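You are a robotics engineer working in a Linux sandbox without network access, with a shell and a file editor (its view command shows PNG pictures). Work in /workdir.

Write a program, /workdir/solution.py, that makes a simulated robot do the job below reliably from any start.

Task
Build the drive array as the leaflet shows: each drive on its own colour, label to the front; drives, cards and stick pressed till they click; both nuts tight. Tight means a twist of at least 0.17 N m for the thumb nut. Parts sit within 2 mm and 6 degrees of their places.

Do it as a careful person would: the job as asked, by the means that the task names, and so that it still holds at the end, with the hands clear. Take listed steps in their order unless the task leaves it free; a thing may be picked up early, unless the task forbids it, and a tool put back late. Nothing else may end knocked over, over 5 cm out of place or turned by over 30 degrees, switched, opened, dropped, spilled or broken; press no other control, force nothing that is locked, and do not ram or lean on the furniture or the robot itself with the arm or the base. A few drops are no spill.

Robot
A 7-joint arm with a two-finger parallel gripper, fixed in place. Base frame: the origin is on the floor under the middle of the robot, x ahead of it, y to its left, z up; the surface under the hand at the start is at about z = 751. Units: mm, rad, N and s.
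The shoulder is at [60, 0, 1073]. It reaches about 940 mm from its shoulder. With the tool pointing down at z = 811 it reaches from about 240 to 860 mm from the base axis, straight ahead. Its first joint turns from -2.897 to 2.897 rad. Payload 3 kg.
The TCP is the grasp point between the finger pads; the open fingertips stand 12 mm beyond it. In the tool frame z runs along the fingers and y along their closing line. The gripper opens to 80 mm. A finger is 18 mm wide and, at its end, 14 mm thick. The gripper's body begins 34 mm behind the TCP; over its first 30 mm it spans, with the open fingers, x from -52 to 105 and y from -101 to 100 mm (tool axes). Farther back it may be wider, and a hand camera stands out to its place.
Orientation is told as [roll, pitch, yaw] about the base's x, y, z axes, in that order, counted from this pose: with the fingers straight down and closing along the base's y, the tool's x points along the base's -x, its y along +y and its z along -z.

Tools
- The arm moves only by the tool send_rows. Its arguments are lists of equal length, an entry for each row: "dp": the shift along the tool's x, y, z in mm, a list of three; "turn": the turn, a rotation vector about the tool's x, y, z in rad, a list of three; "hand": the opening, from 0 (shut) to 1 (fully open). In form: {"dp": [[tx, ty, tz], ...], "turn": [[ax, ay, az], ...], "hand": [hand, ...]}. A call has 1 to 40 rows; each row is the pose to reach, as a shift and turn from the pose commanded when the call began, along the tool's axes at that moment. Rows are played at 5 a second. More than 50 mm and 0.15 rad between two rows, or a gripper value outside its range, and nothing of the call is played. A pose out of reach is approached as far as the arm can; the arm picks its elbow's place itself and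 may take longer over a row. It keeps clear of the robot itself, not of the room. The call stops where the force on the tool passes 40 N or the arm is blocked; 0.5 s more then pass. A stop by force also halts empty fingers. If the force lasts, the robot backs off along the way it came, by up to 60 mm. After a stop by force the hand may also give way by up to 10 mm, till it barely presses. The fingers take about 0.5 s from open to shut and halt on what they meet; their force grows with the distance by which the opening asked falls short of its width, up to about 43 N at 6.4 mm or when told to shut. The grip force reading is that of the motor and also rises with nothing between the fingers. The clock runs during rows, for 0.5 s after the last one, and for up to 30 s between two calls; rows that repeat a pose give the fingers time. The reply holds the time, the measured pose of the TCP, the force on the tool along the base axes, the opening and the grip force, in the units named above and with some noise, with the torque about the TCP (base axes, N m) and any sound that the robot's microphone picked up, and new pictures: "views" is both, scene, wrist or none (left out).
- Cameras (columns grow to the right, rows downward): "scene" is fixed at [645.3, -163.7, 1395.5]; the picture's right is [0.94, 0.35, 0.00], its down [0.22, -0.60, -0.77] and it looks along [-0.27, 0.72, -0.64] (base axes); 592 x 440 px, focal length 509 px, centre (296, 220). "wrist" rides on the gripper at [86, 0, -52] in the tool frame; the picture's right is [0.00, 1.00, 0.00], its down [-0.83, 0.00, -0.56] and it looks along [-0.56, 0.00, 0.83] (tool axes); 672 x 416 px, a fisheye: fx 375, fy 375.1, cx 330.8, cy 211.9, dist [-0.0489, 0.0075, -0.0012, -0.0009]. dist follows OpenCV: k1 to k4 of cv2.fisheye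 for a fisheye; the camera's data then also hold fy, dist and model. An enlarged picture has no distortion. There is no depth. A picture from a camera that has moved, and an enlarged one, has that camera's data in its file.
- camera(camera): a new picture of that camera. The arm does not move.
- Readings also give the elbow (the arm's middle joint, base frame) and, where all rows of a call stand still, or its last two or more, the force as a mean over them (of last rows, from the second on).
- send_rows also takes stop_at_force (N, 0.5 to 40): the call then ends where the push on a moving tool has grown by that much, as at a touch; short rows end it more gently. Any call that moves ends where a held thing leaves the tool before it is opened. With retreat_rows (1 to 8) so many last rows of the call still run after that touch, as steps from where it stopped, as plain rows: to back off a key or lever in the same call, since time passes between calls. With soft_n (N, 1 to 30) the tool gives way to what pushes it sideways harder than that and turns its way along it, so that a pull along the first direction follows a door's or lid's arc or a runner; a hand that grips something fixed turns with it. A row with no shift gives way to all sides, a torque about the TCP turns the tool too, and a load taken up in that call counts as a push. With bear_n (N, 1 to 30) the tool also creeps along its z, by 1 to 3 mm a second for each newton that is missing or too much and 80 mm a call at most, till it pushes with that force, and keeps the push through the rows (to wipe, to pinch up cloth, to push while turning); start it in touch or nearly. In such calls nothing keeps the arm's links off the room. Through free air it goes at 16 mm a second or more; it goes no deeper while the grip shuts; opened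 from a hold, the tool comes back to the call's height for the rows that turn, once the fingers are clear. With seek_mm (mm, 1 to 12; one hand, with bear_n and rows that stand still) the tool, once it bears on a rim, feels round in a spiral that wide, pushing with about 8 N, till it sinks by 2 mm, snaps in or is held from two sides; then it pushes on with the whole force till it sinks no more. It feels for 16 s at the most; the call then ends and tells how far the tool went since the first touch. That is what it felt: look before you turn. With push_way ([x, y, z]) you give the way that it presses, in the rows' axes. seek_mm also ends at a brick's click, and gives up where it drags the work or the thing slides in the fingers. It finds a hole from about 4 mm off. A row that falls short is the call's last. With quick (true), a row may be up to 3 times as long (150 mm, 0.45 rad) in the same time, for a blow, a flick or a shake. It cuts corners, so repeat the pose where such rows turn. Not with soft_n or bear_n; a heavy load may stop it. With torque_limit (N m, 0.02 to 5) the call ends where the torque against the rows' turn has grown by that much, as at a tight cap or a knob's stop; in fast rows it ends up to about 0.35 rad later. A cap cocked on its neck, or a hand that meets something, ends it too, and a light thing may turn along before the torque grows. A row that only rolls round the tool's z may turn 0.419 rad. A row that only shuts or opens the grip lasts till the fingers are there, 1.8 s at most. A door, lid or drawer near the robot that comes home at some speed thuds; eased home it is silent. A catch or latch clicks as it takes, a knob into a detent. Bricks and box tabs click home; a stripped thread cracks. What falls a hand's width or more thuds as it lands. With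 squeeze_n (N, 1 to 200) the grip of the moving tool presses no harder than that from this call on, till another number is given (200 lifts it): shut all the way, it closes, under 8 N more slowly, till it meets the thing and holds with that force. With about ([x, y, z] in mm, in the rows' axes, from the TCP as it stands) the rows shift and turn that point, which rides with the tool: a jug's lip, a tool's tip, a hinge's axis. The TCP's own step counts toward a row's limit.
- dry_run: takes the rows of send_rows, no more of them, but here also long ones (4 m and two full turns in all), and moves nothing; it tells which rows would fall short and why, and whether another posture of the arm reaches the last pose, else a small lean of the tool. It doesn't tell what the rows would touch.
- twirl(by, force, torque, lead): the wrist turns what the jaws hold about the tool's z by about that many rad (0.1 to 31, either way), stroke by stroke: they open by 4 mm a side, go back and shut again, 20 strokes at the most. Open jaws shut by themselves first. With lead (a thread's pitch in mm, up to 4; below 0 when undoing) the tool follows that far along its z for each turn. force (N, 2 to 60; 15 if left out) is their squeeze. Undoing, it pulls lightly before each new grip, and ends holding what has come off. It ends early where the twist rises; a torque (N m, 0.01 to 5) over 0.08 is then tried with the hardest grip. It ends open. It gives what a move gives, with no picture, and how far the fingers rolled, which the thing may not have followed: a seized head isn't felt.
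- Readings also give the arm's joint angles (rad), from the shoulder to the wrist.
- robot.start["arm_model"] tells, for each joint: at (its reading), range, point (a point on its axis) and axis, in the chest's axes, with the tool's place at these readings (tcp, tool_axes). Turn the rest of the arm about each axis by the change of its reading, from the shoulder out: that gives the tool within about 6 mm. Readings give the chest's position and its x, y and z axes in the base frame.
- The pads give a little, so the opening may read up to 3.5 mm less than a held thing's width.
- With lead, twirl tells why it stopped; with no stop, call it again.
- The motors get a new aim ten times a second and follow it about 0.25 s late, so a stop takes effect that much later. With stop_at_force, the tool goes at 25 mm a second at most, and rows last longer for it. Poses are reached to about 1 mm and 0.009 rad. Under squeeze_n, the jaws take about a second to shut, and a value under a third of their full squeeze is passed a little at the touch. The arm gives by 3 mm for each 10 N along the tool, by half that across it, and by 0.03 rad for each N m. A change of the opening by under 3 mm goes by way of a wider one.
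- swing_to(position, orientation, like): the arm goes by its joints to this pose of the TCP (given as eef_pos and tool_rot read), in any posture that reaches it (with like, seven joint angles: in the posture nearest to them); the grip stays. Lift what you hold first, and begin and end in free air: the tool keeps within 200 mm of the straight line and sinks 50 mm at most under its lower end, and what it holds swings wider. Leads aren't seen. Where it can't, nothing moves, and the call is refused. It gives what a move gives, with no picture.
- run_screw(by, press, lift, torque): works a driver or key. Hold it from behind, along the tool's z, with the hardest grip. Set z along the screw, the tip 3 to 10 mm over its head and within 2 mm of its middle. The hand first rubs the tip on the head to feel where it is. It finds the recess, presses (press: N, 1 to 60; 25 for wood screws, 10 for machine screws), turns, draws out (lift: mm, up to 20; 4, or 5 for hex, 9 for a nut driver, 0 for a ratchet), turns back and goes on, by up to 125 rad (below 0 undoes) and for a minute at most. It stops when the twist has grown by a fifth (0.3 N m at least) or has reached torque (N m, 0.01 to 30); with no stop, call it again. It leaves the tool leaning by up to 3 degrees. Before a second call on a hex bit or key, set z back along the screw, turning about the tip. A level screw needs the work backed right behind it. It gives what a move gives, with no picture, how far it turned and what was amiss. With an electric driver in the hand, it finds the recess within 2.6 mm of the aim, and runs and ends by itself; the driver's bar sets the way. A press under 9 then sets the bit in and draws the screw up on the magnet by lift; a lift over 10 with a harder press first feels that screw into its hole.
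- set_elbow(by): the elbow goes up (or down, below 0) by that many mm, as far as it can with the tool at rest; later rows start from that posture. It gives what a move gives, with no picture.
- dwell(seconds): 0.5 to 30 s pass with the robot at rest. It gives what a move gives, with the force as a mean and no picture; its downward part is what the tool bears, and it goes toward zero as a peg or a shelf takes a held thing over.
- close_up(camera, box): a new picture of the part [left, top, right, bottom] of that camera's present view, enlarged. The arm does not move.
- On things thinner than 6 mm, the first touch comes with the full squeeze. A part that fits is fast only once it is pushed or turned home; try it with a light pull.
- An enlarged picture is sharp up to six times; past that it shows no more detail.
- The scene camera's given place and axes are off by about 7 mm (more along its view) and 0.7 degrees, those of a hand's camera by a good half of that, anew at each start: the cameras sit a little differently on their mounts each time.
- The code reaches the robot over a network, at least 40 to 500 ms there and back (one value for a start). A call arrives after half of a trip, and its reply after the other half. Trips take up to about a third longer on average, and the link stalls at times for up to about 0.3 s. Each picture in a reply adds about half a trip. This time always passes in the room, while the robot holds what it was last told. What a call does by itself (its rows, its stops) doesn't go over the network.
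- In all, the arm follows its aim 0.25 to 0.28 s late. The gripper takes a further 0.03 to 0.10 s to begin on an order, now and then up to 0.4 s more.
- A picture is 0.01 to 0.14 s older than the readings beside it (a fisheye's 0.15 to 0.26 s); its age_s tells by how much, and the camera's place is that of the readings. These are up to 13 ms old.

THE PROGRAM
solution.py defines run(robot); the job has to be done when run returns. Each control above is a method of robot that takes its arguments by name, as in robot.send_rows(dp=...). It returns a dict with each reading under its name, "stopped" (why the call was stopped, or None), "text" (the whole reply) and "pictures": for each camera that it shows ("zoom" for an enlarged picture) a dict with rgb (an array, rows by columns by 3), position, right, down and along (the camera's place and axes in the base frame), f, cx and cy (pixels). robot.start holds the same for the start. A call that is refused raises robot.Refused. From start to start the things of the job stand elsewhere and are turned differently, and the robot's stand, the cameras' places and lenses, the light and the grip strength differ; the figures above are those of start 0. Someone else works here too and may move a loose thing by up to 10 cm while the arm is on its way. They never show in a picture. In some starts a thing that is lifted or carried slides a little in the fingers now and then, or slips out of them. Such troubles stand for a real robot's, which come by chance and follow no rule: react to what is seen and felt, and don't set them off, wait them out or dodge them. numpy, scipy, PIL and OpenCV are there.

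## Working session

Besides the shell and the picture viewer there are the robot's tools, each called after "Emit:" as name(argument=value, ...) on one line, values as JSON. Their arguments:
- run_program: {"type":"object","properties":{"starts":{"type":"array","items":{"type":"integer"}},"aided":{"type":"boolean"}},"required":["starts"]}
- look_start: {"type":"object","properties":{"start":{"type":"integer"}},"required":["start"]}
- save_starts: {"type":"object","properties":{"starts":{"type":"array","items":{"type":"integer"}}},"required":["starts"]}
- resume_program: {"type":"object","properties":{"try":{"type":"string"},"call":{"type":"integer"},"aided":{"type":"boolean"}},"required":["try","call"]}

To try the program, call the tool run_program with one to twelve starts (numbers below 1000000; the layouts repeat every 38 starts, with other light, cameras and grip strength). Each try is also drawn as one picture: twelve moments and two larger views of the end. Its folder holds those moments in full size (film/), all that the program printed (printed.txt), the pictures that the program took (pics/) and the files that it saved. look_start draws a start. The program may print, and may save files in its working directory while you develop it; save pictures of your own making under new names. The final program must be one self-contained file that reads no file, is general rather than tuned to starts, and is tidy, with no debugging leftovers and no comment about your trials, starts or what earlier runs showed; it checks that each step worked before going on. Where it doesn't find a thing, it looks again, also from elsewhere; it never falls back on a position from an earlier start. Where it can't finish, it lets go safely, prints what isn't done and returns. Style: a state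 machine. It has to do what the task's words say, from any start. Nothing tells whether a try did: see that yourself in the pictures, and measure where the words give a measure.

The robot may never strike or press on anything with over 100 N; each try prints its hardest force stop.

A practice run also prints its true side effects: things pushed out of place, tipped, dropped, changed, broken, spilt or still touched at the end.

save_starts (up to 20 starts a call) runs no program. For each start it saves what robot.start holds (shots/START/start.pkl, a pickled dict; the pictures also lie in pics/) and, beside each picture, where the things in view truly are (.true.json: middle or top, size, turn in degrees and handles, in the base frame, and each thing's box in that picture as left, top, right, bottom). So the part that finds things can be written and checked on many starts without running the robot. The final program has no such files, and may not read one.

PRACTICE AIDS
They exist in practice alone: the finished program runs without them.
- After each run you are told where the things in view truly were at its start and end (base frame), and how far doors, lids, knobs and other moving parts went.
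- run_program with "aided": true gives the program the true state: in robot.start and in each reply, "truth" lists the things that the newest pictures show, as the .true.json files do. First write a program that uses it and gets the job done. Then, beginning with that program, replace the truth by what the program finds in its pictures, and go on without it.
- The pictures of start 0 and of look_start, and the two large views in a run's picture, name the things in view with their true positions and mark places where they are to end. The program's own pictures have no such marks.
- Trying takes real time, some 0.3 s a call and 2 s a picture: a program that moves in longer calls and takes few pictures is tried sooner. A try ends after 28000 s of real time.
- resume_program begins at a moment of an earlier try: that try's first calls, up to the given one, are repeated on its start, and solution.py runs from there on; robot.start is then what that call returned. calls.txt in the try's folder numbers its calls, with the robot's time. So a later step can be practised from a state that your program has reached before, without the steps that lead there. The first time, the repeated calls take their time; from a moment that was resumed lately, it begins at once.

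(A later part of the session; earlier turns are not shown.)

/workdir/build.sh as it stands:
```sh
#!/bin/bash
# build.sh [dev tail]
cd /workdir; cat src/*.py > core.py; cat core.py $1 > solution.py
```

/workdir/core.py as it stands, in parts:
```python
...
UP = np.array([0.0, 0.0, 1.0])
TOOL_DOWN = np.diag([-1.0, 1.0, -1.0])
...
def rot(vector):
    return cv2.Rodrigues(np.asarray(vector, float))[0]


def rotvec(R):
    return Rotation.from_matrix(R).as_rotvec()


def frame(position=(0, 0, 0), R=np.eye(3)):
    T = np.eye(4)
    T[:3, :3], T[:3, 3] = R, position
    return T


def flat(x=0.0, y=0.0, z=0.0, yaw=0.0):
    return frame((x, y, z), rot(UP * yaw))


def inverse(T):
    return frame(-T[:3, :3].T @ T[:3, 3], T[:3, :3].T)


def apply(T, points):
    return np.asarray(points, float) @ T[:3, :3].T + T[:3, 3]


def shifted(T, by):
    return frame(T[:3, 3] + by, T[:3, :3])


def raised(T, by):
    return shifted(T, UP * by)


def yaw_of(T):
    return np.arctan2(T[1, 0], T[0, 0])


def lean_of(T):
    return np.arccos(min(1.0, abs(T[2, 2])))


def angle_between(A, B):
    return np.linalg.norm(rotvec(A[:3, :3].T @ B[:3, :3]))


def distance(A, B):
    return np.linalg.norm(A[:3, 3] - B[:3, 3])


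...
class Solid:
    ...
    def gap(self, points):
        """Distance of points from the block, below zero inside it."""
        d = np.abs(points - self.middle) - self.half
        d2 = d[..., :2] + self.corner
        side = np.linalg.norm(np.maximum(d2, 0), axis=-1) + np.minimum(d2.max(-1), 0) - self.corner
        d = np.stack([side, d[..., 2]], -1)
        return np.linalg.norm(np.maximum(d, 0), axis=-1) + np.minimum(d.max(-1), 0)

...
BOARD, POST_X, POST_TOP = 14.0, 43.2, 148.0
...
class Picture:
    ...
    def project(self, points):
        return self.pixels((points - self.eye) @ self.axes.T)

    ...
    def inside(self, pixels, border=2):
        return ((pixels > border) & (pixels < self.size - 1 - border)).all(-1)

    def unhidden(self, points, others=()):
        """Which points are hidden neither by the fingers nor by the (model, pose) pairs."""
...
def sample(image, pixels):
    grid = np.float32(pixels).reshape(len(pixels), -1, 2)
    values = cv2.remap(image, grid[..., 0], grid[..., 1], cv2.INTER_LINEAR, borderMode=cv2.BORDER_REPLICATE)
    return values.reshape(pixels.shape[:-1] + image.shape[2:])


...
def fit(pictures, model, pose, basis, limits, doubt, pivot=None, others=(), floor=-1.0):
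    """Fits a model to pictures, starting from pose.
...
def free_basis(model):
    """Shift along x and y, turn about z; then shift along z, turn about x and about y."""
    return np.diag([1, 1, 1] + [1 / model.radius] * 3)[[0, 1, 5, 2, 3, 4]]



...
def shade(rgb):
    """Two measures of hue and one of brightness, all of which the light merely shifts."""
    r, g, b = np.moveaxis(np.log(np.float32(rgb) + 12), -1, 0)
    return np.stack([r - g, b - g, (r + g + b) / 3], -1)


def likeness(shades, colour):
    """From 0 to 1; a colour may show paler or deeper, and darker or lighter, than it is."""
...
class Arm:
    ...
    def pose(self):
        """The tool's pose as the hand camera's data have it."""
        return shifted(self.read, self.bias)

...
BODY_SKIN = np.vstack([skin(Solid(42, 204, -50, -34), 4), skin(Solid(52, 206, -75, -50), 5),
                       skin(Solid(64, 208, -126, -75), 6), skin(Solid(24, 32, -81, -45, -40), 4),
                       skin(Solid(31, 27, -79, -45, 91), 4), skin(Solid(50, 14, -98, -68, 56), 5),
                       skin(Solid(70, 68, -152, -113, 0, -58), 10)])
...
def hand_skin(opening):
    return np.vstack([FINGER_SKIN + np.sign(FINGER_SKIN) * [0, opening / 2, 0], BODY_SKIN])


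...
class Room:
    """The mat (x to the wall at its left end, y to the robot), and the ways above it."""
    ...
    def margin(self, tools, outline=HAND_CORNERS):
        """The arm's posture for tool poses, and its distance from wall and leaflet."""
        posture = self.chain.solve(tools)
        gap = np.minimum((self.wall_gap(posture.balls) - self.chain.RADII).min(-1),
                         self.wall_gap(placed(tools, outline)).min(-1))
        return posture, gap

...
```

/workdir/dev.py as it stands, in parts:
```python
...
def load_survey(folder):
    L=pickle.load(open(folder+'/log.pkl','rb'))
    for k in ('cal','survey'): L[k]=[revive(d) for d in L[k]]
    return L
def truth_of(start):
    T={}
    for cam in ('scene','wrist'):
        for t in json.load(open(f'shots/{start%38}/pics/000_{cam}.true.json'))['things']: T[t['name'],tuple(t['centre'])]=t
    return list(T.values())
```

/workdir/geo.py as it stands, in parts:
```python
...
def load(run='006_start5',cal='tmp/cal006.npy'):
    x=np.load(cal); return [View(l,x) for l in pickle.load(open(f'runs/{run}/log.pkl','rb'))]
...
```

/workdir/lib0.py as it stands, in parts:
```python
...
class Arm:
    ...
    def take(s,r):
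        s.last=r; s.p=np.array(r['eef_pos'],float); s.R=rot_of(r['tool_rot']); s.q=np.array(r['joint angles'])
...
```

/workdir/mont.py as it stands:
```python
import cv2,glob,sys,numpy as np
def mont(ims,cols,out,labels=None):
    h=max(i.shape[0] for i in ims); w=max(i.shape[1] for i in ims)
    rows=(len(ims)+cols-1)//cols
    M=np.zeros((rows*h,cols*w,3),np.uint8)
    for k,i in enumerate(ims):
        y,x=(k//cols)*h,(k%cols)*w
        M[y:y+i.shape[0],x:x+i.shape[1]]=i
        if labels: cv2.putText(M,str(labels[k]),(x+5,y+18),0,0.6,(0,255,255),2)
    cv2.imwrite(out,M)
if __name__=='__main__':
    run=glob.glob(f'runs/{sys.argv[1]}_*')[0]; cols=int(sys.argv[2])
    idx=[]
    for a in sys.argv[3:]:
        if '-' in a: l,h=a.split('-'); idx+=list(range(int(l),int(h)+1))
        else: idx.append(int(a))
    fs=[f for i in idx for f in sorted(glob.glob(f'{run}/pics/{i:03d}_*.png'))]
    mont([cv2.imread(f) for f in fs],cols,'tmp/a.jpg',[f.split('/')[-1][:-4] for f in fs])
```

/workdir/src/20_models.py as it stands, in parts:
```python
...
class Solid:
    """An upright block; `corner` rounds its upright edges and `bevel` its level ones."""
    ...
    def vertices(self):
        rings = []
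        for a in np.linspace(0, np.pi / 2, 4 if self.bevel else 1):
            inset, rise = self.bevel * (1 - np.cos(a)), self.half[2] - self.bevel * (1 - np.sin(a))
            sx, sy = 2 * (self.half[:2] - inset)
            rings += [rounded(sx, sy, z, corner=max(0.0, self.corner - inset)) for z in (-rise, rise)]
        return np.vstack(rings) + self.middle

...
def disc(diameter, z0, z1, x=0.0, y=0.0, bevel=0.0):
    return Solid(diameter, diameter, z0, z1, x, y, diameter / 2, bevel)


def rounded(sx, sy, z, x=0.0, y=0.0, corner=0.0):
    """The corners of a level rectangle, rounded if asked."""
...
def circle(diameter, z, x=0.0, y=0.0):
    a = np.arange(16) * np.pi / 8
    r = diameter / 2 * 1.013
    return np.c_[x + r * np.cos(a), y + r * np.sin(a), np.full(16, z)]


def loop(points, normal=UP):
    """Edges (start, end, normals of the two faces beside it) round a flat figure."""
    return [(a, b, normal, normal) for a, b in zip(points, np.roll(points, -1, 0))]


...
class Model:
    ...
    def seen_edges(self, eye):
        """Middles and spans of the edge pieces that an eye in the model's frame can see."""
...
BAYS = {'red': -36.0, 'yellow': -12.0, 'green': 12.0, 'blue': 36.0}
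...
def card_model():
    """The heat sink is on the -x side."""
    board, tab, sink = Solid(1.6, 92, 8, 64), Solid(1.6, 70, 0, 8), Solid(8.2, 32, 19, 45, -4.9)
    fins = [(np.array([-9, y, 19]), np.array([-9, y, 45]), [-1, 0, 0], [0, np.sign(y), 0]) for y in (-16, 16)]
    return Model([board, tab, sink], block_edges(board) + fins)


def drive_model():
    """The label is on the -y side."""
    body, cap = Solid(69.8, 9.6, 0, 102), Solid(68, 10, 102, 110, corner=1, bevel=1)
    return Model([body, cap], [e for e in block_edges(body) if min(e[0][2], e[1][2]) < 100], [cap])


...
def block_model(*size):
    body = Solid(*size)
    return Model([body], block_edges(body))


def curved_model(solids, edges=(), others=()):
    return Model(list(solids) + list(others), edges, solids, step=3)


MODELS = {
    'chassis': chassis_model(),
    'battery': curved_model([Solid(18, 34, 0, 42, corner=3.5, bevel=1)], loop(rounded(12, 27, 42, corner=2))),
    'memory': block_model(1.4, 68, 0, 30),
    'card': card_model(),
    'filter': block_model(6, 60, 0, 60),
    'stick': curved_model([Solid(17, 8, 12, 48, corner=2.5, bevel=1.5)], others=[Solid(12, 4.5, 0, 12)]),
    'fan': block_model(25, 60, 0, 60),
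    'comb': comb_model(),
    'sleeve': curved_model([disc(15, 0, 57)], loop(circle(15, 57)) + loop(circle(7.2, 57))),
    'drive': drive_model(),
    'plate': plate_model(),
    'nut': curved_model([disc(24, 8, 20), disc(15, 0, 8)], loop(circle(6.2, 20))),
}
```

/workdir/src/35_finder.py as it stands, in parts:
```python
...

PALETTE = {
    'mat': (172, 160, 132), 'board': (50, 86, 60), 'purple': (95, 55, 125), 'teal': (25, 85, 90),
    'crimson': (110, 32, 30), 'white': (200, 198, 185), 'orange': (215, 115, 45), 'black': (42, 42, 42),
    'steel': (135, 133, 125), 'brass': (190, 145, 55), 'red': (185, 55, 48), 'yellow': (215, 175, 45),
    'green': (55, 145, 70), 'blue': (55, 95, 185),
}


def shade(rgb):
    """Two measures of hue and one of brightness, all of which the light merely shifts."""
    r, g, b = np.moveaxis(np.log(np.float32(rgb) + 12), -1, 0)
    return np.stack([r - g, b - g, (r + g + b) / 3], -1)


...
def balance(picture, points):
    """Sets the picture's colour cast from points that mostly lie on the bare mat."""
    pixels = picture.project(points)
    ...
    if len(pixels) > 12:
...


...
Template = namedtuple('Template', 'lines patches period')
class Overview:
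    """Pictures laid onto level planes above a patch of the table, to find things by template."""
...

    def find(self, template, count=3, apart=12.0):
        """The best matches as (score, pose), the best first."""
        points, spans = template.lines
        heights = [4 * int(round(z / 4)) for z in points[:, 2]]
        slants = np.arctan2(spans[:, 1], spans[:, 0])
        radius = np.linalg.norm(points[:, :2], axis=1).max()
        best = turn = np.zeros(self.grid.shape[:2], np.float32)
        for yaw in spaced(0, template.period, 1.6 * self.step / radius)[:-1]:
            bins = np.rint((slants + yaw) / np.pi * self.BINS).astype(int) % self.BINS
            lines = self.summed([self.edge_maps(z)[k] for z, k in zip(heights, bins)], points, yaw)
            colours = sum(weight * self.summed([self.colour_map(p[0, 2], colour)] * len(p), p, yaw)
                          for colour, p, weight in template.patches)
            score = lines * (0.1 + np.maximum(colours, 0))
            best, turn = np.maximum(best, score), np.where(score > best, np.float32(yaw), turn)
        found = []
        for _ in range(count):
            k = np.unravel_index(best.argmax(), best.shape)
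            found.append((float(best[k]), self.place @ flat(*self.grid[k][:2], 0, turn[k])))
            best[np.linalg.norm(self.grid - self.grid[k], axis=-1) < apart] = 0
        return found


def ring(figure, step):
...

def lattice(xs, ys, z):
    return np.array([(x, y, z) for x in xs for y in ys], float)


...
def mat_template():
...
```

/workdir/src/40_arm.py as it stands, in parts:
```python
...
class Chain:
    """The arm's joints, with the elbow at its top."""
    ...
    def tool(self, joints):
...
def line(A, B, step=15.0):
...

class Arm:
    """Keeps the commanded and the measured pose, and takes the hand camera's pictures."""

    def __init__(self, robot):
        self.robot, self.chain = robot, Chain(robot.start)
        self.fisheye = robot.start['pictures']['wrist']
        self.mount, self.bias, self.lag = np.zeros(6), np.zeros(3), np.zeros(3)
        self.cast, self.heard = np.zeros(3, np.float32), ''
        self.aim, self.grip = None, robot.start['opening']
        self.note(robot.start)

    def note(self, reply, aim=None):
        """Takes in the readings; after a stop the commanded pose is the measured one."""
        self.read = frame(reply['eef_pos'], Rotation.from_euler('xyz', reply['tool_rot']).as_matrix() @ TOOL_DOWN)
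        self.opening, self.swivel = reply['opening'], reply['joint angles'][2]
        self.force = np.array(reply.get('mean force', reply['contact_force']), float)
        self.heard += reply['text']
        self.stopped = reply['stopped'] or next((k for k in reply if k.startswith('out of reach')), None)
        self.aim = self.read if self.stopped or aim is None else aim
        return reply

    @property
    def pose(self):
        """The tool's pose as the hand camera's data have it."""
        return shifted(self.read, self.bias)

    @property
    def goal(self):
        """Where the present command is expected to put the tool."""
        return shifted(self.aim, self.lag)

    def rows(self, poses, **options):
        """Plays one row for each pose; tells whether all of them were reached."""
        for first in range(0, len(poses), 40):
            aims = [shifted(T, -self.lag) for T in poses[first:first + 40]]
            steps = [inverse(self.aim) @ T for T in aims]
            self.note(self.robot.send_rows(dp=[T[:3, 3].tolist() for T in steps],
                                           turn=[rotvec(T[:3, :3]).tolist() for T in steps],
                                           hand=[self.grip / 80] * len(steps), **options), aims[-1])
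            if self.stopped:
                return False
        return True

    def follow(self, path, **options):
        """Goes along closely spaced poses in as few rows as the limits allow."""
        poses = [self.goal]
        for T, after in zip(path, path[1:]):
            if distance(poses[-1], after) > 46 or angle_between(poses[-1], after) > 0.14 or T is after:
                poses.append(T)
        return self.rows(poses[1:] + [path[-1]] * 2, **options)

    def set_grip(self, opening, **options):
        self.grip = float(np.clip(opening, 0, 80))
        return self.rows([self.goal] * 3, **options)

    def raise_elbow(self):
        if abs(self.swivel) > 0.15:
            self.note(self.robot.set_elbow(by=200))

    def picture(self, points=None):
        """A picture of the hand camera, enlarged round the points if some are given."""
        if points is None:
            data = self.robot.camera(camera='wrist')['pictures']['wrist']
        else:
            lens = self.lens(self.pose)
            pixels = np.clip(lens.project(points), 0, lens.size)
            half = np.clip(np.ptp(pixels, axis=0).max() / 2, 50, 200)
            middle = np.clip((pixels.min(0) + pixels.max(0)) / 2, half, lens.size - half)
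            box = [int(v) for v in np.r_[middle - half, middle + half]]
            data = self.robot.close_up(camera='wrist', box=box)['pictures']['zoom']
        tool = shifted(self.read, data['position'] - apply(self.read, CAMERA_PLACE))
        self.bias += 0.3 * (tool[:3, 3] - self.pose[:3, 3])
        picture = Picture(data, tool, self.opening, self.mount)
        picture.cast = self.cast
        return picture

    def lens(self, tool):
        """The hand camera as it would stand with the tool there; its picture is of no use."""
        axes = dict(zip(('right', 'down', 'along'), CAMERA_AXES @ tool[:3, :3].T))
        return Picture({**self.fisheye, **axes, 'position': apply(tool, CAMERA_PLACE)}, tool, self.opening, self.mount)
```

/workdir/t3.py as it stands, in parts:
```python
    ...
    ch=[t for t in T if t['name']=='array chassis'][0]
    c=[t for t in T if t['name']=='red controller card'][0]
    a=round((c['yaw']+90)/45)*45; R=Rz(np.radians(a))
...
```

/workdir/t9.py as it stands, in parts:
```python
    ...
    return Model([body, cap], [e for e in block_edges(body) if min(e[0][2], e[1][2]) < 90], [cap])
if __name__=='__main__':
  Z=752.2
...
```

View /workdir/tmp/a.jpg

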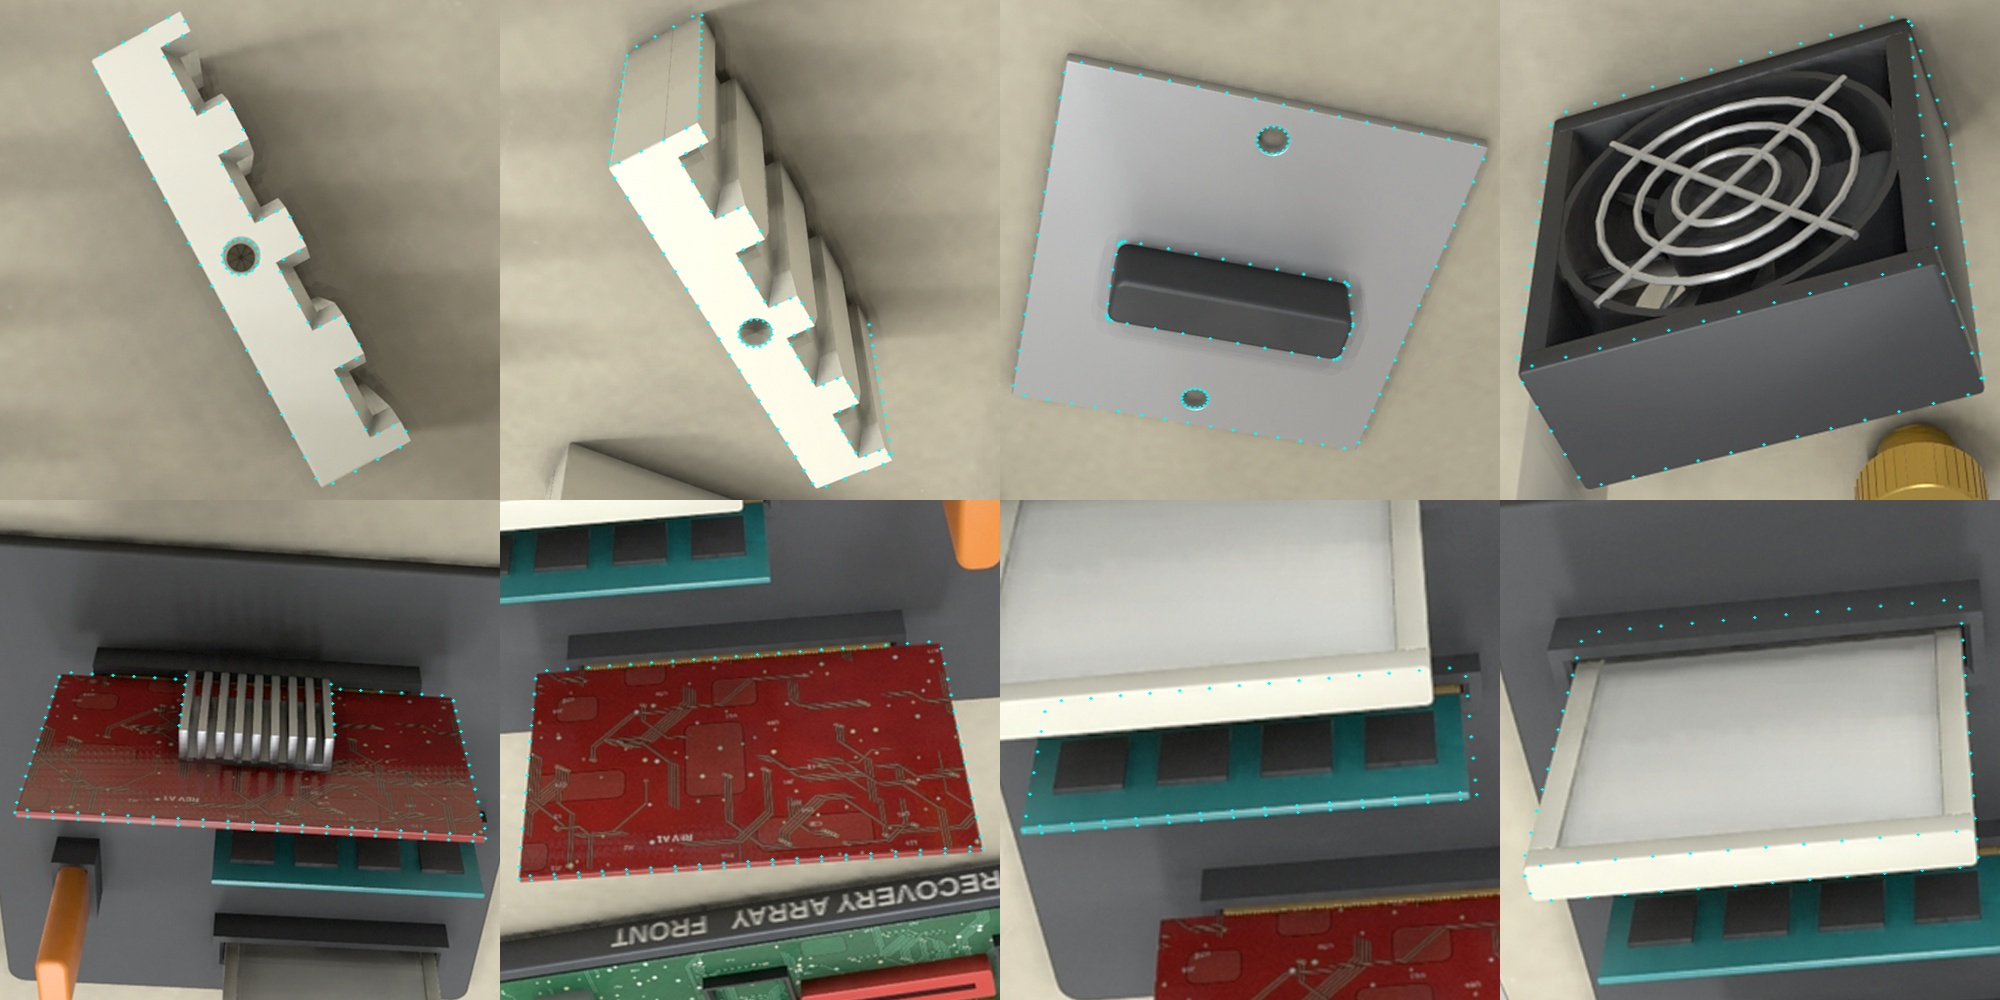

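```bash
cd /workdir && python3 - <<'E'
s=open('src/20_models.py').read()
s=s.replace("Solid(69.8, 9.6, 0, 102), Solid(68, 10, 102, 110, corner=1, bevel=1)","Solid(69.4, 9.2, 0, 100), Solid(69.8, 9.6, 100, 110, corner=1.9, bevel=0.8)").replace("min(e[0][2], e[1][2]) < 100]","min(e[0][2], e[1][2]) < 99]")
s=s.replace("[Solid(18, 34, 0, 42, corner=3.5, bevel=1)], loop(rounded(12, 27, 42, corner=2))","[Solid(17.8, 33.5, 0, 42, corner=3.6, bevel=1)], loop(rounded(11.5, 26.5, 41.8, corner=2))")
s=s.replace("Solid(17, 8, 12, 48, corner=2.5, bevel=1.5)","Solid(18, 8, 12, 48.2, corner=2.8, bevel=2.5)")
s=s.replace("loop(circle(15, 57)) + loop(circle(7.2, 57))","loop(circle(14.4, 57)) + loop(circle(7, 57))")
s=s.replace("curved_model([disc(24, 8, 20), disc(15, 0, 8)], loop(circle(6.2, 20)))","curved_model([disc(24, 10, 20), disc(13, 0, 10)], loop(circle(6.5, 20)))")
s=s.replace("block_model(25, 60, 0, 60)","block_model(24.8, 59.7, 0, 60)").replace("block_model(6, 60, 0, 60)","block_model(6, 59.7, 0, 60)").replace("Solid(1.6, 92, 8, 64)","Solid(1.6, 91.7, 8, 64)")
open('src/20_models.py','w').write(s)
E
cat >> src/35_finder.py <<'E'


def part_template(model, colours, rest=np.eye(4), period=2 * np.pi):
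    """What a part shows from above as it rests; colours: one for each of its solids, or None."""
    points, spans = model.seen_edges(apply(inverse(rest), UP * 500))
    points, spans = apply(rest, points), spans @ rest[:3, :3].T
    level = np.flatnonzero(np.abs(spans[:, 2]) < 0.3 * np.linalg.norm(spans, axis=1))
    share = np.cumsum(np.linalg.norm(spans[level], axis=1))
    pick = level[np.searchsorted(share, (np.arange(40) + 0.5) / 40 * share[-1])]
    patches = []
    for solid, colour in zip(model.solids, colours):
        if colour:
            corners = apply(rest, solid.vertices())
            low, high = corners.min(0), corners.max(0)
            xs, ys = (np.linspace(low[k], high[k], 11)[[2, 5, 8]] for k in (0, 1))
            z = 4 * int((high[2] - min(4.0, (high[2] - low[2]) / 2)) / 4 + 0.5)
            patches.append((colour, lattice(xs, ys, z), 1 / sum(map(bool, colours))))
    return Template((points[pick], spans[pick]), patches, period)
E
./build.sh; cat > t10.py <<'E'
from dev import *
import sys,time
K={'battery':('battery',['purple'],'battery',np.pi),'memory':('memory',['teal'],'memory',np.pi),'card':('card',['crimson'],'controller',np.pi),'filter':('filter',['white'],'filter',np.pi),'stick':('stick',['orange'],'stick',np.pi),
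'fan':('fan',['black'],'fan',np.pi),'comb':('comb',['white'],'comb',2*np.pi),'sleeve':('sleeve',['steel'],'sleeve',1e-3),'plate':('plate',['steel','black'],'plate',np.pi),'nut':('nut',['brass'],'nut',1e-3)}
for c in BAYS: K[c]=('drive',[None,c],c+' array',np.pi)
def truth_all(s):
    T=truth_of(s); card=[t for t in T if 'filter' in t['name']]
    if card:
        F=flat(*card[0]['centre'],np.radians(card[0]['yaw']))
        for n,o in (('memory',(-44,0,0)),('stick',(-22,-71,0))):
            if not any(n in t['name'] for t in T): T.append(dict(name=n,centre=apply(F,o),yaw=card[0]['yaw']))
    return T
if __name__=='__main__':
  for d in sys.argv[1:]:
    s=int(d.split('start')[1]); L=load_survey(d); P=L['survey']; T=truth_all(s); t0=time.time()
    for p in P: balance(p,apply(L['mat'],lattice(range(-380,381,20),range(-170,171,20),0)))
    M=Overview(P,L['mat'],(940,520),4).find(mat_template(),1)[0]
    print(s,'mat',round(M[0],2),M[1][:2,3]-L['mat'][:2,3],np.degrees(yaw_of(M[1])),P[0].cast,round(time.time()-t0,1))
    O=Overview(P,M[1],(900,520),1.6); out=[]
    for n,(kind,col,key,per) in K.items():
        t0=time.time(); tr=[t for t in T if key in t['name']]
        F=O.find(part_template(MODELS[kind],col,period=per),4 if kind in('comb','sleeve','nut') else 3,apart=22)
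        out.append(n+' '+' '.join('%.2f%s'%(sc,'*' if tr and min(np.linalg.norm(pose[:2,3]-t['centre'][:2]) for t in tr)<8 else '') for sc,pose in F)+' (%.1fs)'%(time.time()-t0))
    print('  '+' | '.join(out))
E
python3 t10.py runs/010_start*
```

```text
0 mat 0.31 [9.9  7.07] 135.00000034162267 [ 0.   -0.02 -0.36] 0.5
  battery 0.11* 0.07 0.05 (0.9s) | memory 0.18* 0.10 0.10 (0.9s) | card 0.25* 0.17 0.13 (0.8s) | filter 0.41 0.40 0.38 (0.7s) | stick 0.21* 0.08 0.07 (0.6s) | fan 0.29 0.29 0.28 (0.4s) | comb 0.29* 0.25* 0.25 0.24 (0.8s) | sleeve 0.28* 0.19* 0.18 0.16 (0.6s) | plate 0.35* 0.19 0.18 (1.8s) | nut 0.35* 0.28* 0.14 0.13 (0.3s) | red 0.33* 0.18 0.16 (0.9s) | yellow 0.48* 0.26 0.25 (0.4s) | green 0.24* 0.14 0.13 (0.5s) | blue 0.32* 0.20 0.15 (0.5s)
14 mat 0.38 [ -4. -10.] 90.00000250447816 [-0.05  0.04  0.08] 0.6
  battery 0.13* 0.06 0.05 (0.7s) | memory 0.17* 0.12 0.12 (0.8s) | card 0.23* 0.15 0.14 (1.0s) | filter 0.42 0.40 0.36 (0.9s) | stick 0.19* 0.08 0.08 (0.7s) | fan 0.36* 0.29 0.28 (0.5s) | comb 0.31* 0.26 0.22 0.21* (0.9s) | sleeve 0.31* 0.26* 0.19 0.19 (0.6s) | plate 0.39* 0.22 0.21 (1.8s) | nut 0.30* 0.29* 0.13 0.12 (0.2s) | red 0.33* 0.18 0.16 (0.8s) | yellow 0.37* 0.23 0.19 (0.5s) | green 0.26* 0.16 0.14 (0.5s) | blue 0.31* 0.20 0.16 (0.5s)
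2 mat 0.33 [-4. -6.] 90.00000250447816 [-0.03  0.03 -0.2 ] 0.6
  battery 0.11* 0.05 0.05 (0.8s) | memory 0.13 0.11 0.10 (1.0s) | card 0.25* 0.17 0.15 (1.0s) | filter 0.41 0.41 0.41 (0.9s) | stick 0.17* 0.08 0.07 (0.7s) | fan 0.31 0.31 0.30 (0.6s) | comb 0.31* 0.28* 0.24 0.24 (0.9s) | sleeve 0.28* 0.22* 0.19 0.18 (0.6s) | plate 0.33* 0.20 0.19 (1.6s) | nut 0.37* 0.28* 0.17 0.14 (0.2s) | red 0.38* 0.20 0.19 (0.7s) | yellow 0.45* 0.23 0.22 (0.4s) | green 0.28* 0.15 0.14 (0.5s) | blue 0.34* 0.18 0.17 (0.4s)
```

```bash
cd /workdir && cat > t11.py <<'E'
from t10 import *
acc={}
for d in sys.argv[1:]:
    s=int(d.split('start')[1]); L=load_survey(d); P=L['survey']; T=truth_all(s)
    for p in P: balance(p,apply(L['mat'],lattice(range(-380,381,20),range(-170,171,20),0)))
    for n,(kind,col,key,per) in K.items():
        for t in [t for t in T if key in t['name']]:
            m=MODELS[kind]; z=6 if kind in('card','memory','filter','stick','drive') else 0
            G=flat(*t['centre'][:2],752+z,np.radians(t['yaw']))@{'comb':flat(2.3,0,0,np.pi),'card':flat(4)}.get(kind,np.eye(4))
            f=fit(P,m,G,free_basis(m),[5,5,3] if per>1 else [5,5],[2,2,2,.3,.6,.6],floor=12 if z else 1)
            for c,pts,w in part_template(m,col).patches:
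                W=apply(f.pose,pts)
                for p in P:
                    u=p.project(W); ok=p.inside(u)&p.unhidden(W)
                    if ok.any(): acc.setdefault((n,c),[]).append(shade(sample(p.rgb,u[ok]))-p.cast)
            print(n,round(f.quality,2),end='; ')
    print()
for (n,c),v in acc.items():
    v=np.vstack(v); m=np.median(v,0); g=m[2]-(m[0]+m[1])/3
    print(n,c,np.round(np.exp([g+m[0],g,g+m[1]])-12),'lo',np.percentile(v,20,axis=0)-m,'hi',np.percentile(v,80,axis=0)-m,'like',round(float(likeness(v,c).mean()),2))
E
python3 t11.py runs/010_start*
```

```text
battery 0.72; memory 0.8; card 0.8; filter 0.85; stick 0.77; fan 0.62; comb 0.78; comb 0.68; sleeve 0.6; sleeve 0.62; plate 0.8; nut 0.84; nut 0.73; red 0.51; yellow 0.59; green 0.65; blue 0.58; 
battery 0.86; memory 0.67; card 0.76; filter 0.92; stick 0.89; fan 0.93; comb 0.8; comb 0.89; sleeve 0.9; sleeve 0.73; plate 0.95; nut 0.81; nut 0.88; red 0.69; yellow 0.75; green 0.64; blue 0.74; 
battery 0.9; memory 0.81; card 0.79; filter 0.91; stick 0.89; fan 0.81; comb 0.89; comb 0.81; sleeve 0.75; sleeve 0.65; plate 0.89; nut 0.9; nut 0.76; red 0.64; yellow 0.77; green 0.69; blue 0.65; 
battery purple [110.  98. 117.] lo [-0.08 -0.18 -0.23] hi [0.06 0.11 0.18] like 0.11
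memory teal [71. 94. 91.] lo [-0.09 -0.02 -0.23] hi [0.18 0.01 0.13] like 0.08
card crimson [101.  47.  40.] lo [-0.12 -0.07 -0.24] hi [0.17 0.07 0.35] like 0.37
filter white [219. 211. 188.] lo [-0.01 -0.02 -0.23] hi [0.01 0.02 0.24] like 0.62
stick orange [288. 172.  96.] lo [-0.11 -0.1  -0.28] hi [0.05 0.11 0.09] like 0.45
fan black [94. 92. 90.] lo [-0.01 -0.01 -0.2 ] hi [0.01 0.01 0.15] like 0.4
comb white [232. 223. 195.] lo [-0.01 -0.02 -0.24] hi [0.01 0.02 0.07] like 0.55
sleeve steel [143. 138. 129.] lo [-0.02 -0.04 -0.14] hi [0.02 0.04 0.26] like 0.61
plate steel [155. 152. 148.] lo [-0.01 -0.01 -0.5 ] hi [0.01 0.01 0.36] like 0.58
plate black [68. 67. 65.] lo [-0.01 -0.01 -0.07] hi [0.01 0.01 0.19] like 0.64
nut brass [221. 173.  76.] lo [-0.13 -0.06 -0.33] hi [0.03 0.24 0.34] like 0.59
red red [221.  85.  76.] lo [-0.14 -0.05 -0.15] hi [0.18 0.02 0.17] like 0.64
yellow yellow [258. 216.  70.] lo [-0.04 -0.21 -0.1 ] hi [0.01 0.12 0.09] like 0.71
green green [ 95. 169. 100.] lo [-0.16 -0.11 -0.18] hi [0.09 0.09 0.19] like 0.48
blue blue [ 84. 119. 198.] lo [-0.1  -0.04 -0.11] hi [0.06 0.06 0.1 ] like 0.63
```

```bash
cd /workdir && python3 - <<'E'
s=open('src/35_finder.py').read()
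a=s.index("PALETTE = {"); b=s.index("def shade")
s=s[:a]+"""PALETTE = {
    'mat': (172, 160, 132), 'board': (50, 86, 60), 'purple': (112, 80, 135), 'teal': (55, 100, 98),
    'crimson': (105, 45, 40), 'white': (215, 207, 183), 'orange': (260, 152, 80), 'black': (72, 71, 69),
    'steel': (150, 146, 139), 'brass': (215, 168, 76), 'red': (205, 75, 66), 'yellow': (235, 195, 62),
    'green': (82, 158, 90), 'blue': (76, 112, 192),
}


"""+s[b:]
a=s.index("            xs, ys = (np.linspace"); b=s.index("    return Template((points[pick]")
s=s[:a]+"""            z = 4 * int((high[2] - min(4.0, (high[2] - low[2]) / 2)) / 4 + 0.5)
            (x, y), size = (low + high)[:2] / 2, (high - low)[:2]
            for extent, weight in ((np.maximum(size - 4, 0.5), 1.0), (size + 12, -0.6)):
                figure = rounded(*extent, z, x, y, extent.min() / (2 if size.max() < 1.1 * size.min() < 30 else 8))
                patches.append((colour, spread(ring(figure, 1), 10)[0], weight / sum(map(bool, colours))))
"""+s[b:]
s=s.replace("""    level = np.flatnonzero(np.abs(spans[:, 2]) < 0.3 * np.linalg.norm(spans, axis=1))
    share = np.cumsum(np.linalg.norm(spans[level], axis=1))
    pick = level[np.searchsorted(share, (np.arange(40) + 0.5) / 40 * share[-1])]
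""","""    level = np.abs(spans[:, 2]) < 0.3 * np.linalg.norm(spans, axis=1)
""").replace("Template((points[pick], spans[pick]), patches, period)","Template(spread((points[level], spans[level]), 40), patches, period)")
s=s.replace("def lattice(","""def spread(pieces, count):
    \"\"\"So many of the edge pieces, evenly spread along their length.\"\"\"
    length = np.cumsum(np.linalg.norm(pieces[1], axis=1))
    pick = np.searchsorted(length, (np.arange(count) + 0.5) / count * length[-1])
    return pieces[0][pick], pieces[1][pick]


def lattice(""")
s=s.replace("def find(self, template, count=3, apart=12.0):","def find(self, template, count=1, apart=20.0, allowed=True):").replace("        found = []\n","        best, found = best * allowed, []\n")
open('src/35_finder.py','w').write(s)
s=open('t10.py').read()
s=s.replace("O=Overview(P,M[1],(900,520),1.6); out=[]","O=Overview(P,M[1],(900,520),1.6); out=[]\n    ok=(MODELS['chassis'].solids[0].gap(apply(inverse(L['chassis'])@M[1],O.grid+UP))>3)&(O.grid[...,0]>-425)&(O.grid[...,1]>-235)&(O.grid[...,1]<215)")
s=s.replace("apart=22)","apart=22,allowed=ok)\n        m=MODELS[kind]; z=6 if kind in('card','memory','filter','stick','drive') else 0\n        Q=[max(fit(P,m,raised(pose,z)@flat(yaw=a),free_basis(m),[3,3,2] if per>1 else [3,3],[2,2,2,.3,.6,.6],floor=12 if z else 1).quality for a in ((0,np.pi) if kind=='card' else (0,))) for sc,pose in F]")
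s=s.replace("part_template(MODELS[kind],col,period=per)","part_template(MODELS[kind],col,flat(z=6 if kind in('card','memory','filter','stick','drive') else 0),period=per)")
s=s.replace("'%.2f%s'%(sc,","'%d/%d%s'%(sc*100,q*100,").replace("for sc,pose in F)+' (%.1fs)'%(time.time()-t0))","for (sc,pose),q in zip(F,Q)))")
open('t10.py','w').write(s)
E
./build.sh; time python3 t10.py runs/010_start*
```

```text
0 mat 0.31 [9.9  7.07] 135.00000034162267 [ 0.   -0.02 -0.36] 0.6
  battery 30/72* 7/32 4/63 | memory 32/73* 15/53 14/60 | card 31/79* 21/58 20/58 | filter 32/85* 20/54 19/38 | stick 36/76* 7/35 7/36 | fan 34/65* 15/41 13/54 | comb 23/77* 20/66* 16/38 14/39 | sleeve 24/64* 18/64* 12/42 9/53 | plate 37/77* 12/49 12/45 | nut 31/81* 29/73* 3/29 3/41 | red 42/57* 19/35 18/43 | yellow 48/58* 23/44 21/41 | green 37/64* 18/42 18/41 | blue 43/54* 19/43 18/44
14 mat 0.38 [ -4. -10.] 90.00000250447816 [-0.05  0.04  0.08] 0.5
  battery 36/84* 6/38 4/61 | memory 28/66* 16/40 10/51 | card 35/74* 24/50 20/47 | filter 30/43 28/91* 28/44 | stick 28/90* 6/30 6/35 | fan 52/92* 16/41 14/48 | comb 26/88* 16/29 15/53 15/54 | sleeve 31/89* 18/72* 12/58 8/43 | plate 41/95* 12/43 11/40 | nut 30/86* 25/80* 4/24 3/28 | red 47/68* 23/49 23/44 | yellow 45/74* 23/46 22/42 | green 42/65* 21/47 21/40 | blue 50/73* 25/49 24/52
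2 mat 0.33 [-4. -6.] 90.00000250447816 [-0.03  0.03 -0.2 ] 0.6
  battery 31/90* 5/24 4/48 | memory 22/81* 12/59 11/60 | card 31/77* 21/61 16/56 | filter 33/91* 27/36 26/32 | stick 36/91* 8/34 7/37 | fan 49/81* 15/39 13/40 | comb 29/89* 22/80* 17/51 17/52 | sleeve 19/75* 19/63* 13/47 12/37 | plate 36/88* 12/51 11/48 | nut 35/70* 27/90* 5/37 4/38 | red 53/63* 27/53 23/46 | yellow 49/76* 23/50 23/37 | green 47/69* 21/42 21/45 | blue 55/65* 26/39 24/45
real	0m46.461s
user	0m57.451s
sys	0m0.539s
```

```bash
cd /workdir && python3 - <<'E'
s=open('src/40_arm.py').read()
a=s.index("class Arm:"); b=s.index("    def picture(self")
s=s[:a]+'''class Arm:
    """Keeps the commanded and the measured pose, and takes the hand camera's pictures."""

    def __init__(self, robot):
        self.robot, self.chain = robot, Chain(robot.start)
        self.fisheye = robot.start['pictures']['wrist']
        self.mount, self.bias = np.zeros(6), np.zeros(3)
        self.cast, self.heard = np.zeros(3, np.float32), ''
        self.grip = robot.start['opening']
        self.note(robot.start)

    def note(self, reply, aim=None):
        """Takes in the readings; after a stop the commanded pose is the measured one."""
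        self.read = frame(reply['eef_pos'], Rotation.from_euler('xyz', reply['tool_rot']).as_matrix() @ TOOL_DOWN)
        self.opening, self.elbow = reply['opening'], np.array(reply['elbow'])
        self.force = np.array(reply.get('mean force', reply['contact_force']), float)
        self.heard += reply['text'].lower()
        self.stopped = reply['stopped'] or next((k for k in reply if k.startswith('out of reach')), None)
        self.aim = self.read if self.stopped or aim is None else aim
        return reply

    @property
    def pose(self):
        """The tool's pose as the hand camera's data have it."""
        return shifted(self.read, self.bias)

    def rows(self, poses, **options):
        """Plays one row for each pose; tells whether all of them were reached."""
        for first in range(0, len(poses), 40):
            aims = poses[first:first + 40]
            steps = [inverse(self.aim) @ T for T in aims]
            self.note(self.robot.send_rows(dp=[T[:3, 3].tolist() for T in steps],
                                           turn=[rotvec(T[:3, :3]).tolist() for T in steps],
                                           hand=[self.grip / 80] * len(steps), **options), aims[-1])
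            if self.stopped:
                return False
        return True

    def follow(self, path, **options):
        """Goes along closely spaced poses in as few rows as may be; a pose given twice is a corner."""
        poses = [self.aim]
        for T, after in zip(path, path[1:]):
            if distance(poses[-1], after) > 46 or angle_between(poses[-1], after) > 0.14 or T is after:
                poses.append(T)
        return self.rows(poses[1:] + [path[-1]] * 3, **options)

    def servo(self, target, point=(0, 0, 0)):
        """Trims the command till the tool is at the target, most exactly at a point in its own axes.

        The arm takes its aim in steps of 1 mm and half a degree, so the trims are such steps too.
        """
        aim, notch = target, np.radians(0.5)
        for _ in range(5):
            if not self.follow(line(self.aim, aim)):
                return False
            pose = self.pose
            turn = np.round(rotvec(target[:3, :3] @ pose[:3, :3].T) / notch * 0.8) * notch
            miss = apply(target, point) - apply(pose, point) - np.cross(turn, pose[:3, :3] @ point)
            shift = np.round(miss * 0.9)
            if not turn.any() and not shift.any():
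                break
            aim = frame(aim[:3, 3] + shift, rot(turn) @ aim[:3, :3])
        return True

    def feel(self, way, step, force):
        """Moves by way in rows of the given length, till the push has grown by force."""
        count = max(1, int(np.ceil(np.linalg.norm(way) / step)))
        return self.rows([shifted(self.aim, way * (k + 1) / count) for k in range(count)], stop_at_force=force)

    def bear(self, force, rows, **options):
        """Presses straight down with that force."""
        down = self.aim[:3, :3].T @ -UP
        self.rows([self.aim] * rows, bear_n=force, push_way=down.tolist(), **options)
        self.aim = self.read

    def set_grip(self, opening, **options):
        self.grip = float(np.clip(opening, 0, 80))
        return self.rows([self.aim] * 3, **options)

'''+s[b:]
open('src/40_arm.py','w').write(s)
E
cat > src/55_parts.py <<'E'

# ----------------------------------------------------------------------------- parts and grips

# A way to grip: across the part's x (axis 0) or y (axis 1), with the pads' middle at `height`,
# shifted along the part by one of `offsets` and across it by `middle`.
Jaws = namedtuple('Jaws', 'axis width height offsets middle cost', defaults=((0,), 0.0, 0.0))

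# turns: how many turns about z leave it the same (0: any); lifted: how high its stand holds it;
# entry: how far it slides into its seat; click: whether it is pressed home.
Kind = namedtuple('Kind', 'turns lifted entry click jaws')
KINDS = {
    'battery': Kind(2, 0, 8, False, [Jaws(0, 17.8, 33, (0, 6)), Jaws(1, 33.5, 33)]),
    'memory': Kind(2, 6, 5, True, [Jaws(0, 4, 22, (0, 8, 16, 24)), Jaws(1, 68, 22, cost=0.6)]),
    'card': Kind(1, 6, 8, True, [Jaws(0, 1.6, 57, (0, 9, 18, 27, 36))]),
    'filter': Kind(2, 6, 10, False, [Jaws(0, 6, 51, (0, 10, 20), cost=0.2), Jaws(1, 59.7, 51)]),
    'stick': Kind(2, 6, 11, True, [Jaws(1, 8, 39), Jaws(0, 18, 39, cost=0.2)]),
    'fan': Kind(2, 0, 10, False, [Jaws(1, 59.7, 51, (0, 4)), Jaws(0, 24.8, 51, (0, 10, 20), cost=0.2)]),
    'comb': Kind(1, 0, 134, False, [Jaws(0, 20, 51, (0, 24), 2.3), Jaws(0, 20, 51, (42,), 2.3, 0.4)]),
    'sleeve': Kind(0, 0, 74, False, [Jaws(0, 15, 48)]),
    'drive': Kind(1, 6, 54, True, [Jaws(0, 69.8, 101, (0, 3, 6.5)), Jaws(1, 9.6, 103, (0, 12, 24), cost=0.2)]),
    'plate': Kind(2, 0, 17, False, [Jaws(0, 14, 15.5, (0, 10))]),
    'nut': Kind(0, 0, 2, False, [Jaws(0, 24, 15)]),
}

PAD = np.array([0.0, 0.0, 3.0])

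# hold: the tool's pose in the part's frame
Grip = namedtuple('Grip', 'hold width cost')


class Thing:
    """A part, with the seats (in the chassis' frame) that it may take."""

    def __init__(self, name, kind, colours, seats):
        self.name, self.kind, self.colours, self.seats = name, kind, colours, seats
        self.model = MODELS[kind]
        self.turns, self.lifted, self.entry, self.click, self.jaws = KINDS[kind]
        self.pose = self.seat = None
        self.done = False

    @property
    def twins(self):
        """The turns about its z after which it is the same."""
        count = self.turns or 24
        return [flat(yaw=2 * np.pi * k / count) for k in range(count)]

    @functools.cached_property
    def grips(self):
        grips = []
        for jaws in self.jaws:
            across = np.eye(3)[jaws.axis]
            along = np.cross(UP, across)
            offsets = {side * offset for offset in jaws.offsets for side in (1, -1)}
            for side, offset, lean in itertools.product((1, -1), sorted(offsets), np.radians(range(-56, 57, 7))):
                y, z = side * across, rot(across * lean) @ -UP
                R = np.c_[np.cross(y, z), y, z]
                pad = across * jaws.middle + along * offset + UP * jaws.height
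                cost = jaws.cost + abs(lean) + 2 * lean ** 2 + 0.5 * abs(offset) / (max(jaws.offsets) + 5)
                grips.append(Grip(frame(pad - R @ PAD, R), jaws.width, cost))
        return grips


def leaflet_parts():
    """The parts in the leaflet's order."""
    def posts(z):
        return [flat(-POST_X, 0, z), flat(POST_X, 0, z, np.pi)]

    parts = [Thing('purple battery', 'battery', ['purple'], [flat(-107.3, -37.6, BOARD)]),
             Thing('memory card', 'memory', ['teal'], [flat(-108, 24, BOARD)]),
             Thing('red controller card', 'card', ['crimson'], [flat(-72, 0, BOARD)]),
             Thing('dust filter', 'filter', ['white'], [flat(110.4, 14.5, BOARD)]),
             Thing('orange stick', 'stick', ['orange'], [flat(95, -48, BOARD)]),
             Thing('fan', 'fan', ['black'], [flat(79.5, 14.5, BOARD)])]
    parts += [Thing(f'{n} comb', 'comb', ['white'], posts(BOARD)) for n in ('first', 'second')]
    parts += [Thing(f'{n} sleeve', 'sleeve', ['steel'], posts(BOARD + 60)) for n in ('first', 'second')]
    parts += [Thing(f'{c} drive', 'drive', [None, c], [flat(0, BAYS[c], 20)]) for c in ('green', 'blue', 'yellow', 'red')]
    parts += [Thing('top plate', 'plate', ['steel', 'black'], [flat(0, 0, BOARD + 117)])]
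    parts += [Thing(f'{n} thumb nut', 'nut', ['brass'], posts(BOARD + 121)) for n in ('first', 'second')]
    return parts


# grip: the Grip; start, end: the part's poses; openings: of the fingers at the start and the end
Plan = namedtuple('Plan', 'cost grip start end openings')


class Planner:
    """Chooses a grip that the hand has room for where a part is and where it goes."""

    def __init__(self, room, obstacles):
        self.room = room
        self.obstacles = [(solid, inverse(pose)) for model, pose in obstacles for solid in model.solids]

    def reach_costs(self, tools):
        """The cost of tool poses, and of the ways straight up from them, to the arm and at the walls."""
        posture, gap = self.room.margin(np.stack([tools + raised(np.eye(4), h) - np.eye(4) for h in (0, 85, 170)]))
        q = posture.joints
        cost = (3 * np.maximum(1.1 - q[..., 2], 0) + np.maximum(np.abs(q[..., 3]) - 0.5, 0)
                + 2 * np.maximum(0.45 - q[..., 4], 0) + 3 * np.maximum(0.1 - posture.slack, 0)
                + np.maximum(1 - gap / 30, 0))
        return np.where((posture.slack > 0) & (gap > 4), cost, np.inf).max(0)

    def gap(self, tool, opening, own=None):
        """The room round the hand; own: the (model, pose) between its fingers."""
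        points = apply(tool, hand_skin(opening))
        gap = points[:, 2].min() - self.room.table + 1.5
        for solid, back in self.obstacles:
            if solid.gap(apply(back, tool[:3, 3])) < 125:
                top = apply(inverse(back), solid.vertices())[:, 2].max()
                gap = min(gap, solid.gap(apply(back, points[points[:, 2] < top + 8])).min(initial=8))
        if own:
            points = apply(inverse(own[1]) @ tool, BODY_SKIN)
            gap = min([gap] + [solid.gap(points).min() for solid in own[0].solids])
        return gap

    def room_cost(self, thing, pose, grip, spare):
        """The cost of the room round a grip, with the widest opening that fits."""
        for extra, cost in ((spare, 0.0), (4.0, 0.3)):
            opening = min(80.0, grip.width + extra)
            gap = self.gap(pose @ grip.hold, opening, (thing.model, pose))
            if gap > 1.2:
                return cost + max(0.0, 1 - gap / 6), opening
        return np.inf, 0.0

    def best_of(self, thing, grip, poses, costs, spare, bound):
        best = bound, None, 0.0
        for k in np.argsort(costs):
            if costs[k] >= best[0]:
                break
            cost, opening = self.room_cost(thing, poses[k], grip, spare)
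            if costs[k] + cost < best[0]:
                best = costs[k] + cost, poses[k], opening
        return best

    def plan(self, thing, grips, starts, ends):
        """The cheapest Plan over grips and the part's equal poses at the start and end, or None."""
        holds = np.array([grip.hold for grip in grips])
        first, last = (self.reach_costs(np.array(poses)[None] @ holds[:, None]) for poses in (starts, ends))
        least = np.array([grip.cost for grip in grips]) + first.min(1) + last.min(1)
        best = Plan(np.inf, None, None, None, None)
        for k in np.argsort(least):
            if least[k] >= best.cost:
                break
            grip = grips[k]
            b, end, release = self.best_of(thing, grip, ends, last[k], 6.0, best.cost - grip.cost - first[k].min())
            if end is not None:
                a, start, opening = self.best_of(thing, grip, starts, first[k], 12.0, best.cost - grip.cost - b)
                if start is not None:
                    best = Plan(grip.cost + a + b, grip, start, end, (opening, release))
        return best if best.grip else None
E
./build.sh; cat > t12.py <<'E'
from t10 import *
import sys
mats=pickle.load(open('tmp/mats.pkl','rb'))
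KEY={'battery':'battery','memory':'memory','card':'controller','filter':'filter','stick':'stick','fan':'fan','comb':'comb','sleeve':'sleeve','plate':'plate','nut':'nut'}
def layout(s):
    T=truth_all(s); parts=leaflet_parts(); used=[]
    for p in parts:
        key=KEY.get(p.kind) or p.colours[1]+' array'
        c=[t for t in T if key in t['name'] and not any(t is u for u in used)]
        if not c: print('  missing',p.name); continue
        t=c[0]; used.append(t)
        p.pose=flat(*t['centre'][:2],752+p.lifted,np.radians(t['yaw']))@{'comb':flat(2.3,0,0,np.pi),'card':flat(4)}.get(p.kind,np.eye(4))
    t=[t for t in T if 'chassis' in t['name']][0]
    return flat(*t['centre'][:2],752,np.radians(t['yaw'])),[p for p in parts if p.pose is not None]
if __name__=='__main__':
  for s in map(int,sys.argv[1:]):
    C,parts=layout(s); room=Room(Chain(pickle.load(open(f'shots/{s}/start.pkl','rb'))),mats[s]); out=[]; t0=time.time()
    for p in parts:
        pl=Planner(room,[(MODELS['chassis'],C)]+[(q.model,q.pose) for q in parts if q is not p])
        seats=[x for x in p.seats if not any(q.done and q.kind==p.kind and distance(q.pose,C@x)<1 for q in parts)]
        grips=p.grips if p.kind!='nut' else [g for g in p.grips if lean_of(g.hold)<.01]
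        r=pl.plan(p,grips,[p.pose@t for t in p.twins],[C@x@t for x in seats for t in p.twins])
        if r is None: out.append(p.kind.upper()+' NONE r=%d'%np.linalg.norm(p.pose[:2,3]-[60,0])); p.pose=C@seats[0]
        else:
            h=r.grip.hold; out.append('%s %.1f w%d l%d o%d'%(p.kind[:4],r.cost,r.grip.width,round(np.degrees(lean_of(h))),np.linalg.norm(apply(h,PAD)[:2]))); p.pose=r.end
        p.done=True
    print(s,'%.0fs'%(time.time()-t0),' | '.join(out if len(sys.argv)<5 else [o for o in out if 'NONE' in o or float(o.split()[1])>2.2]),flush=True)
E
python3 t12.py 0 5 2
```

```text
0 24s batt 0.2 w33 l7 o0 | MEMORY NONE r=679 | card 0.6 w1 l7 o36 | filt 0.2 w59 l0 o0 | stic 0.5 w8 l7 o0 | fan 0.6 w59 l7 o0 | COMB NONE r=609 | COMB NONE r=776 | SLEEVE NONE r=808 | SLEEVE NONE r=679 | driv 1.1 w69 l0 o6 | driv 0.0 w69 l0 o0 | driv 1.1 w69 l0 o6 | driv 0.0 w69 l0 o0 | plat 0.2 w14 l7 o0 | NUT NONE r=462 | NUT NONE r=447
5 22s batt 1.5 w17 l28 o0 | MEMORY NONE r=577 | card 0.8 w1 l7 o36 | filt 2.0 w59 l7 o0 | stic 1.2 w8 l7 o0 | fan 1.4 w59 l7 o0 | COMB NONE r=592 | COMB NONE r=670 | SLEEVE NONE r=608 | SLEEVE NONE r=359 | driv 1.1 w69 l0 o6 | driv 0.0 w69 l0 o0 | driv 1.1 w69 l0 o6 | driv 0.0 w69 l0 o0 | plat 0.6 w14 l7 o0 | NUT NONE r=317 | NUT NONE r=401
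2 27s batt 0.2 w33 l7 o0 | MEMORY NONE r=643 | card 0.6 w1 l7 o36 | filt 0.0 w59 l0 o0 | stic 0.2 w18 l0 o0 | fan 0.4 w59 l7 o0 | COMB NONE r=788 | COMB NONE r=575 | SLEEVE NONE r=817 | SLEEVE NONE r=853 | driv 1.1 w69 l0 o6 | driv 0.0 w69 l0 o0 | driv 1.1 w69 l0 o6 | driv 0.0 w69 l0 o0 | plat 0.2 w14 l7 o0 | NUT NONE r=405 | NUT NONE r=729
```

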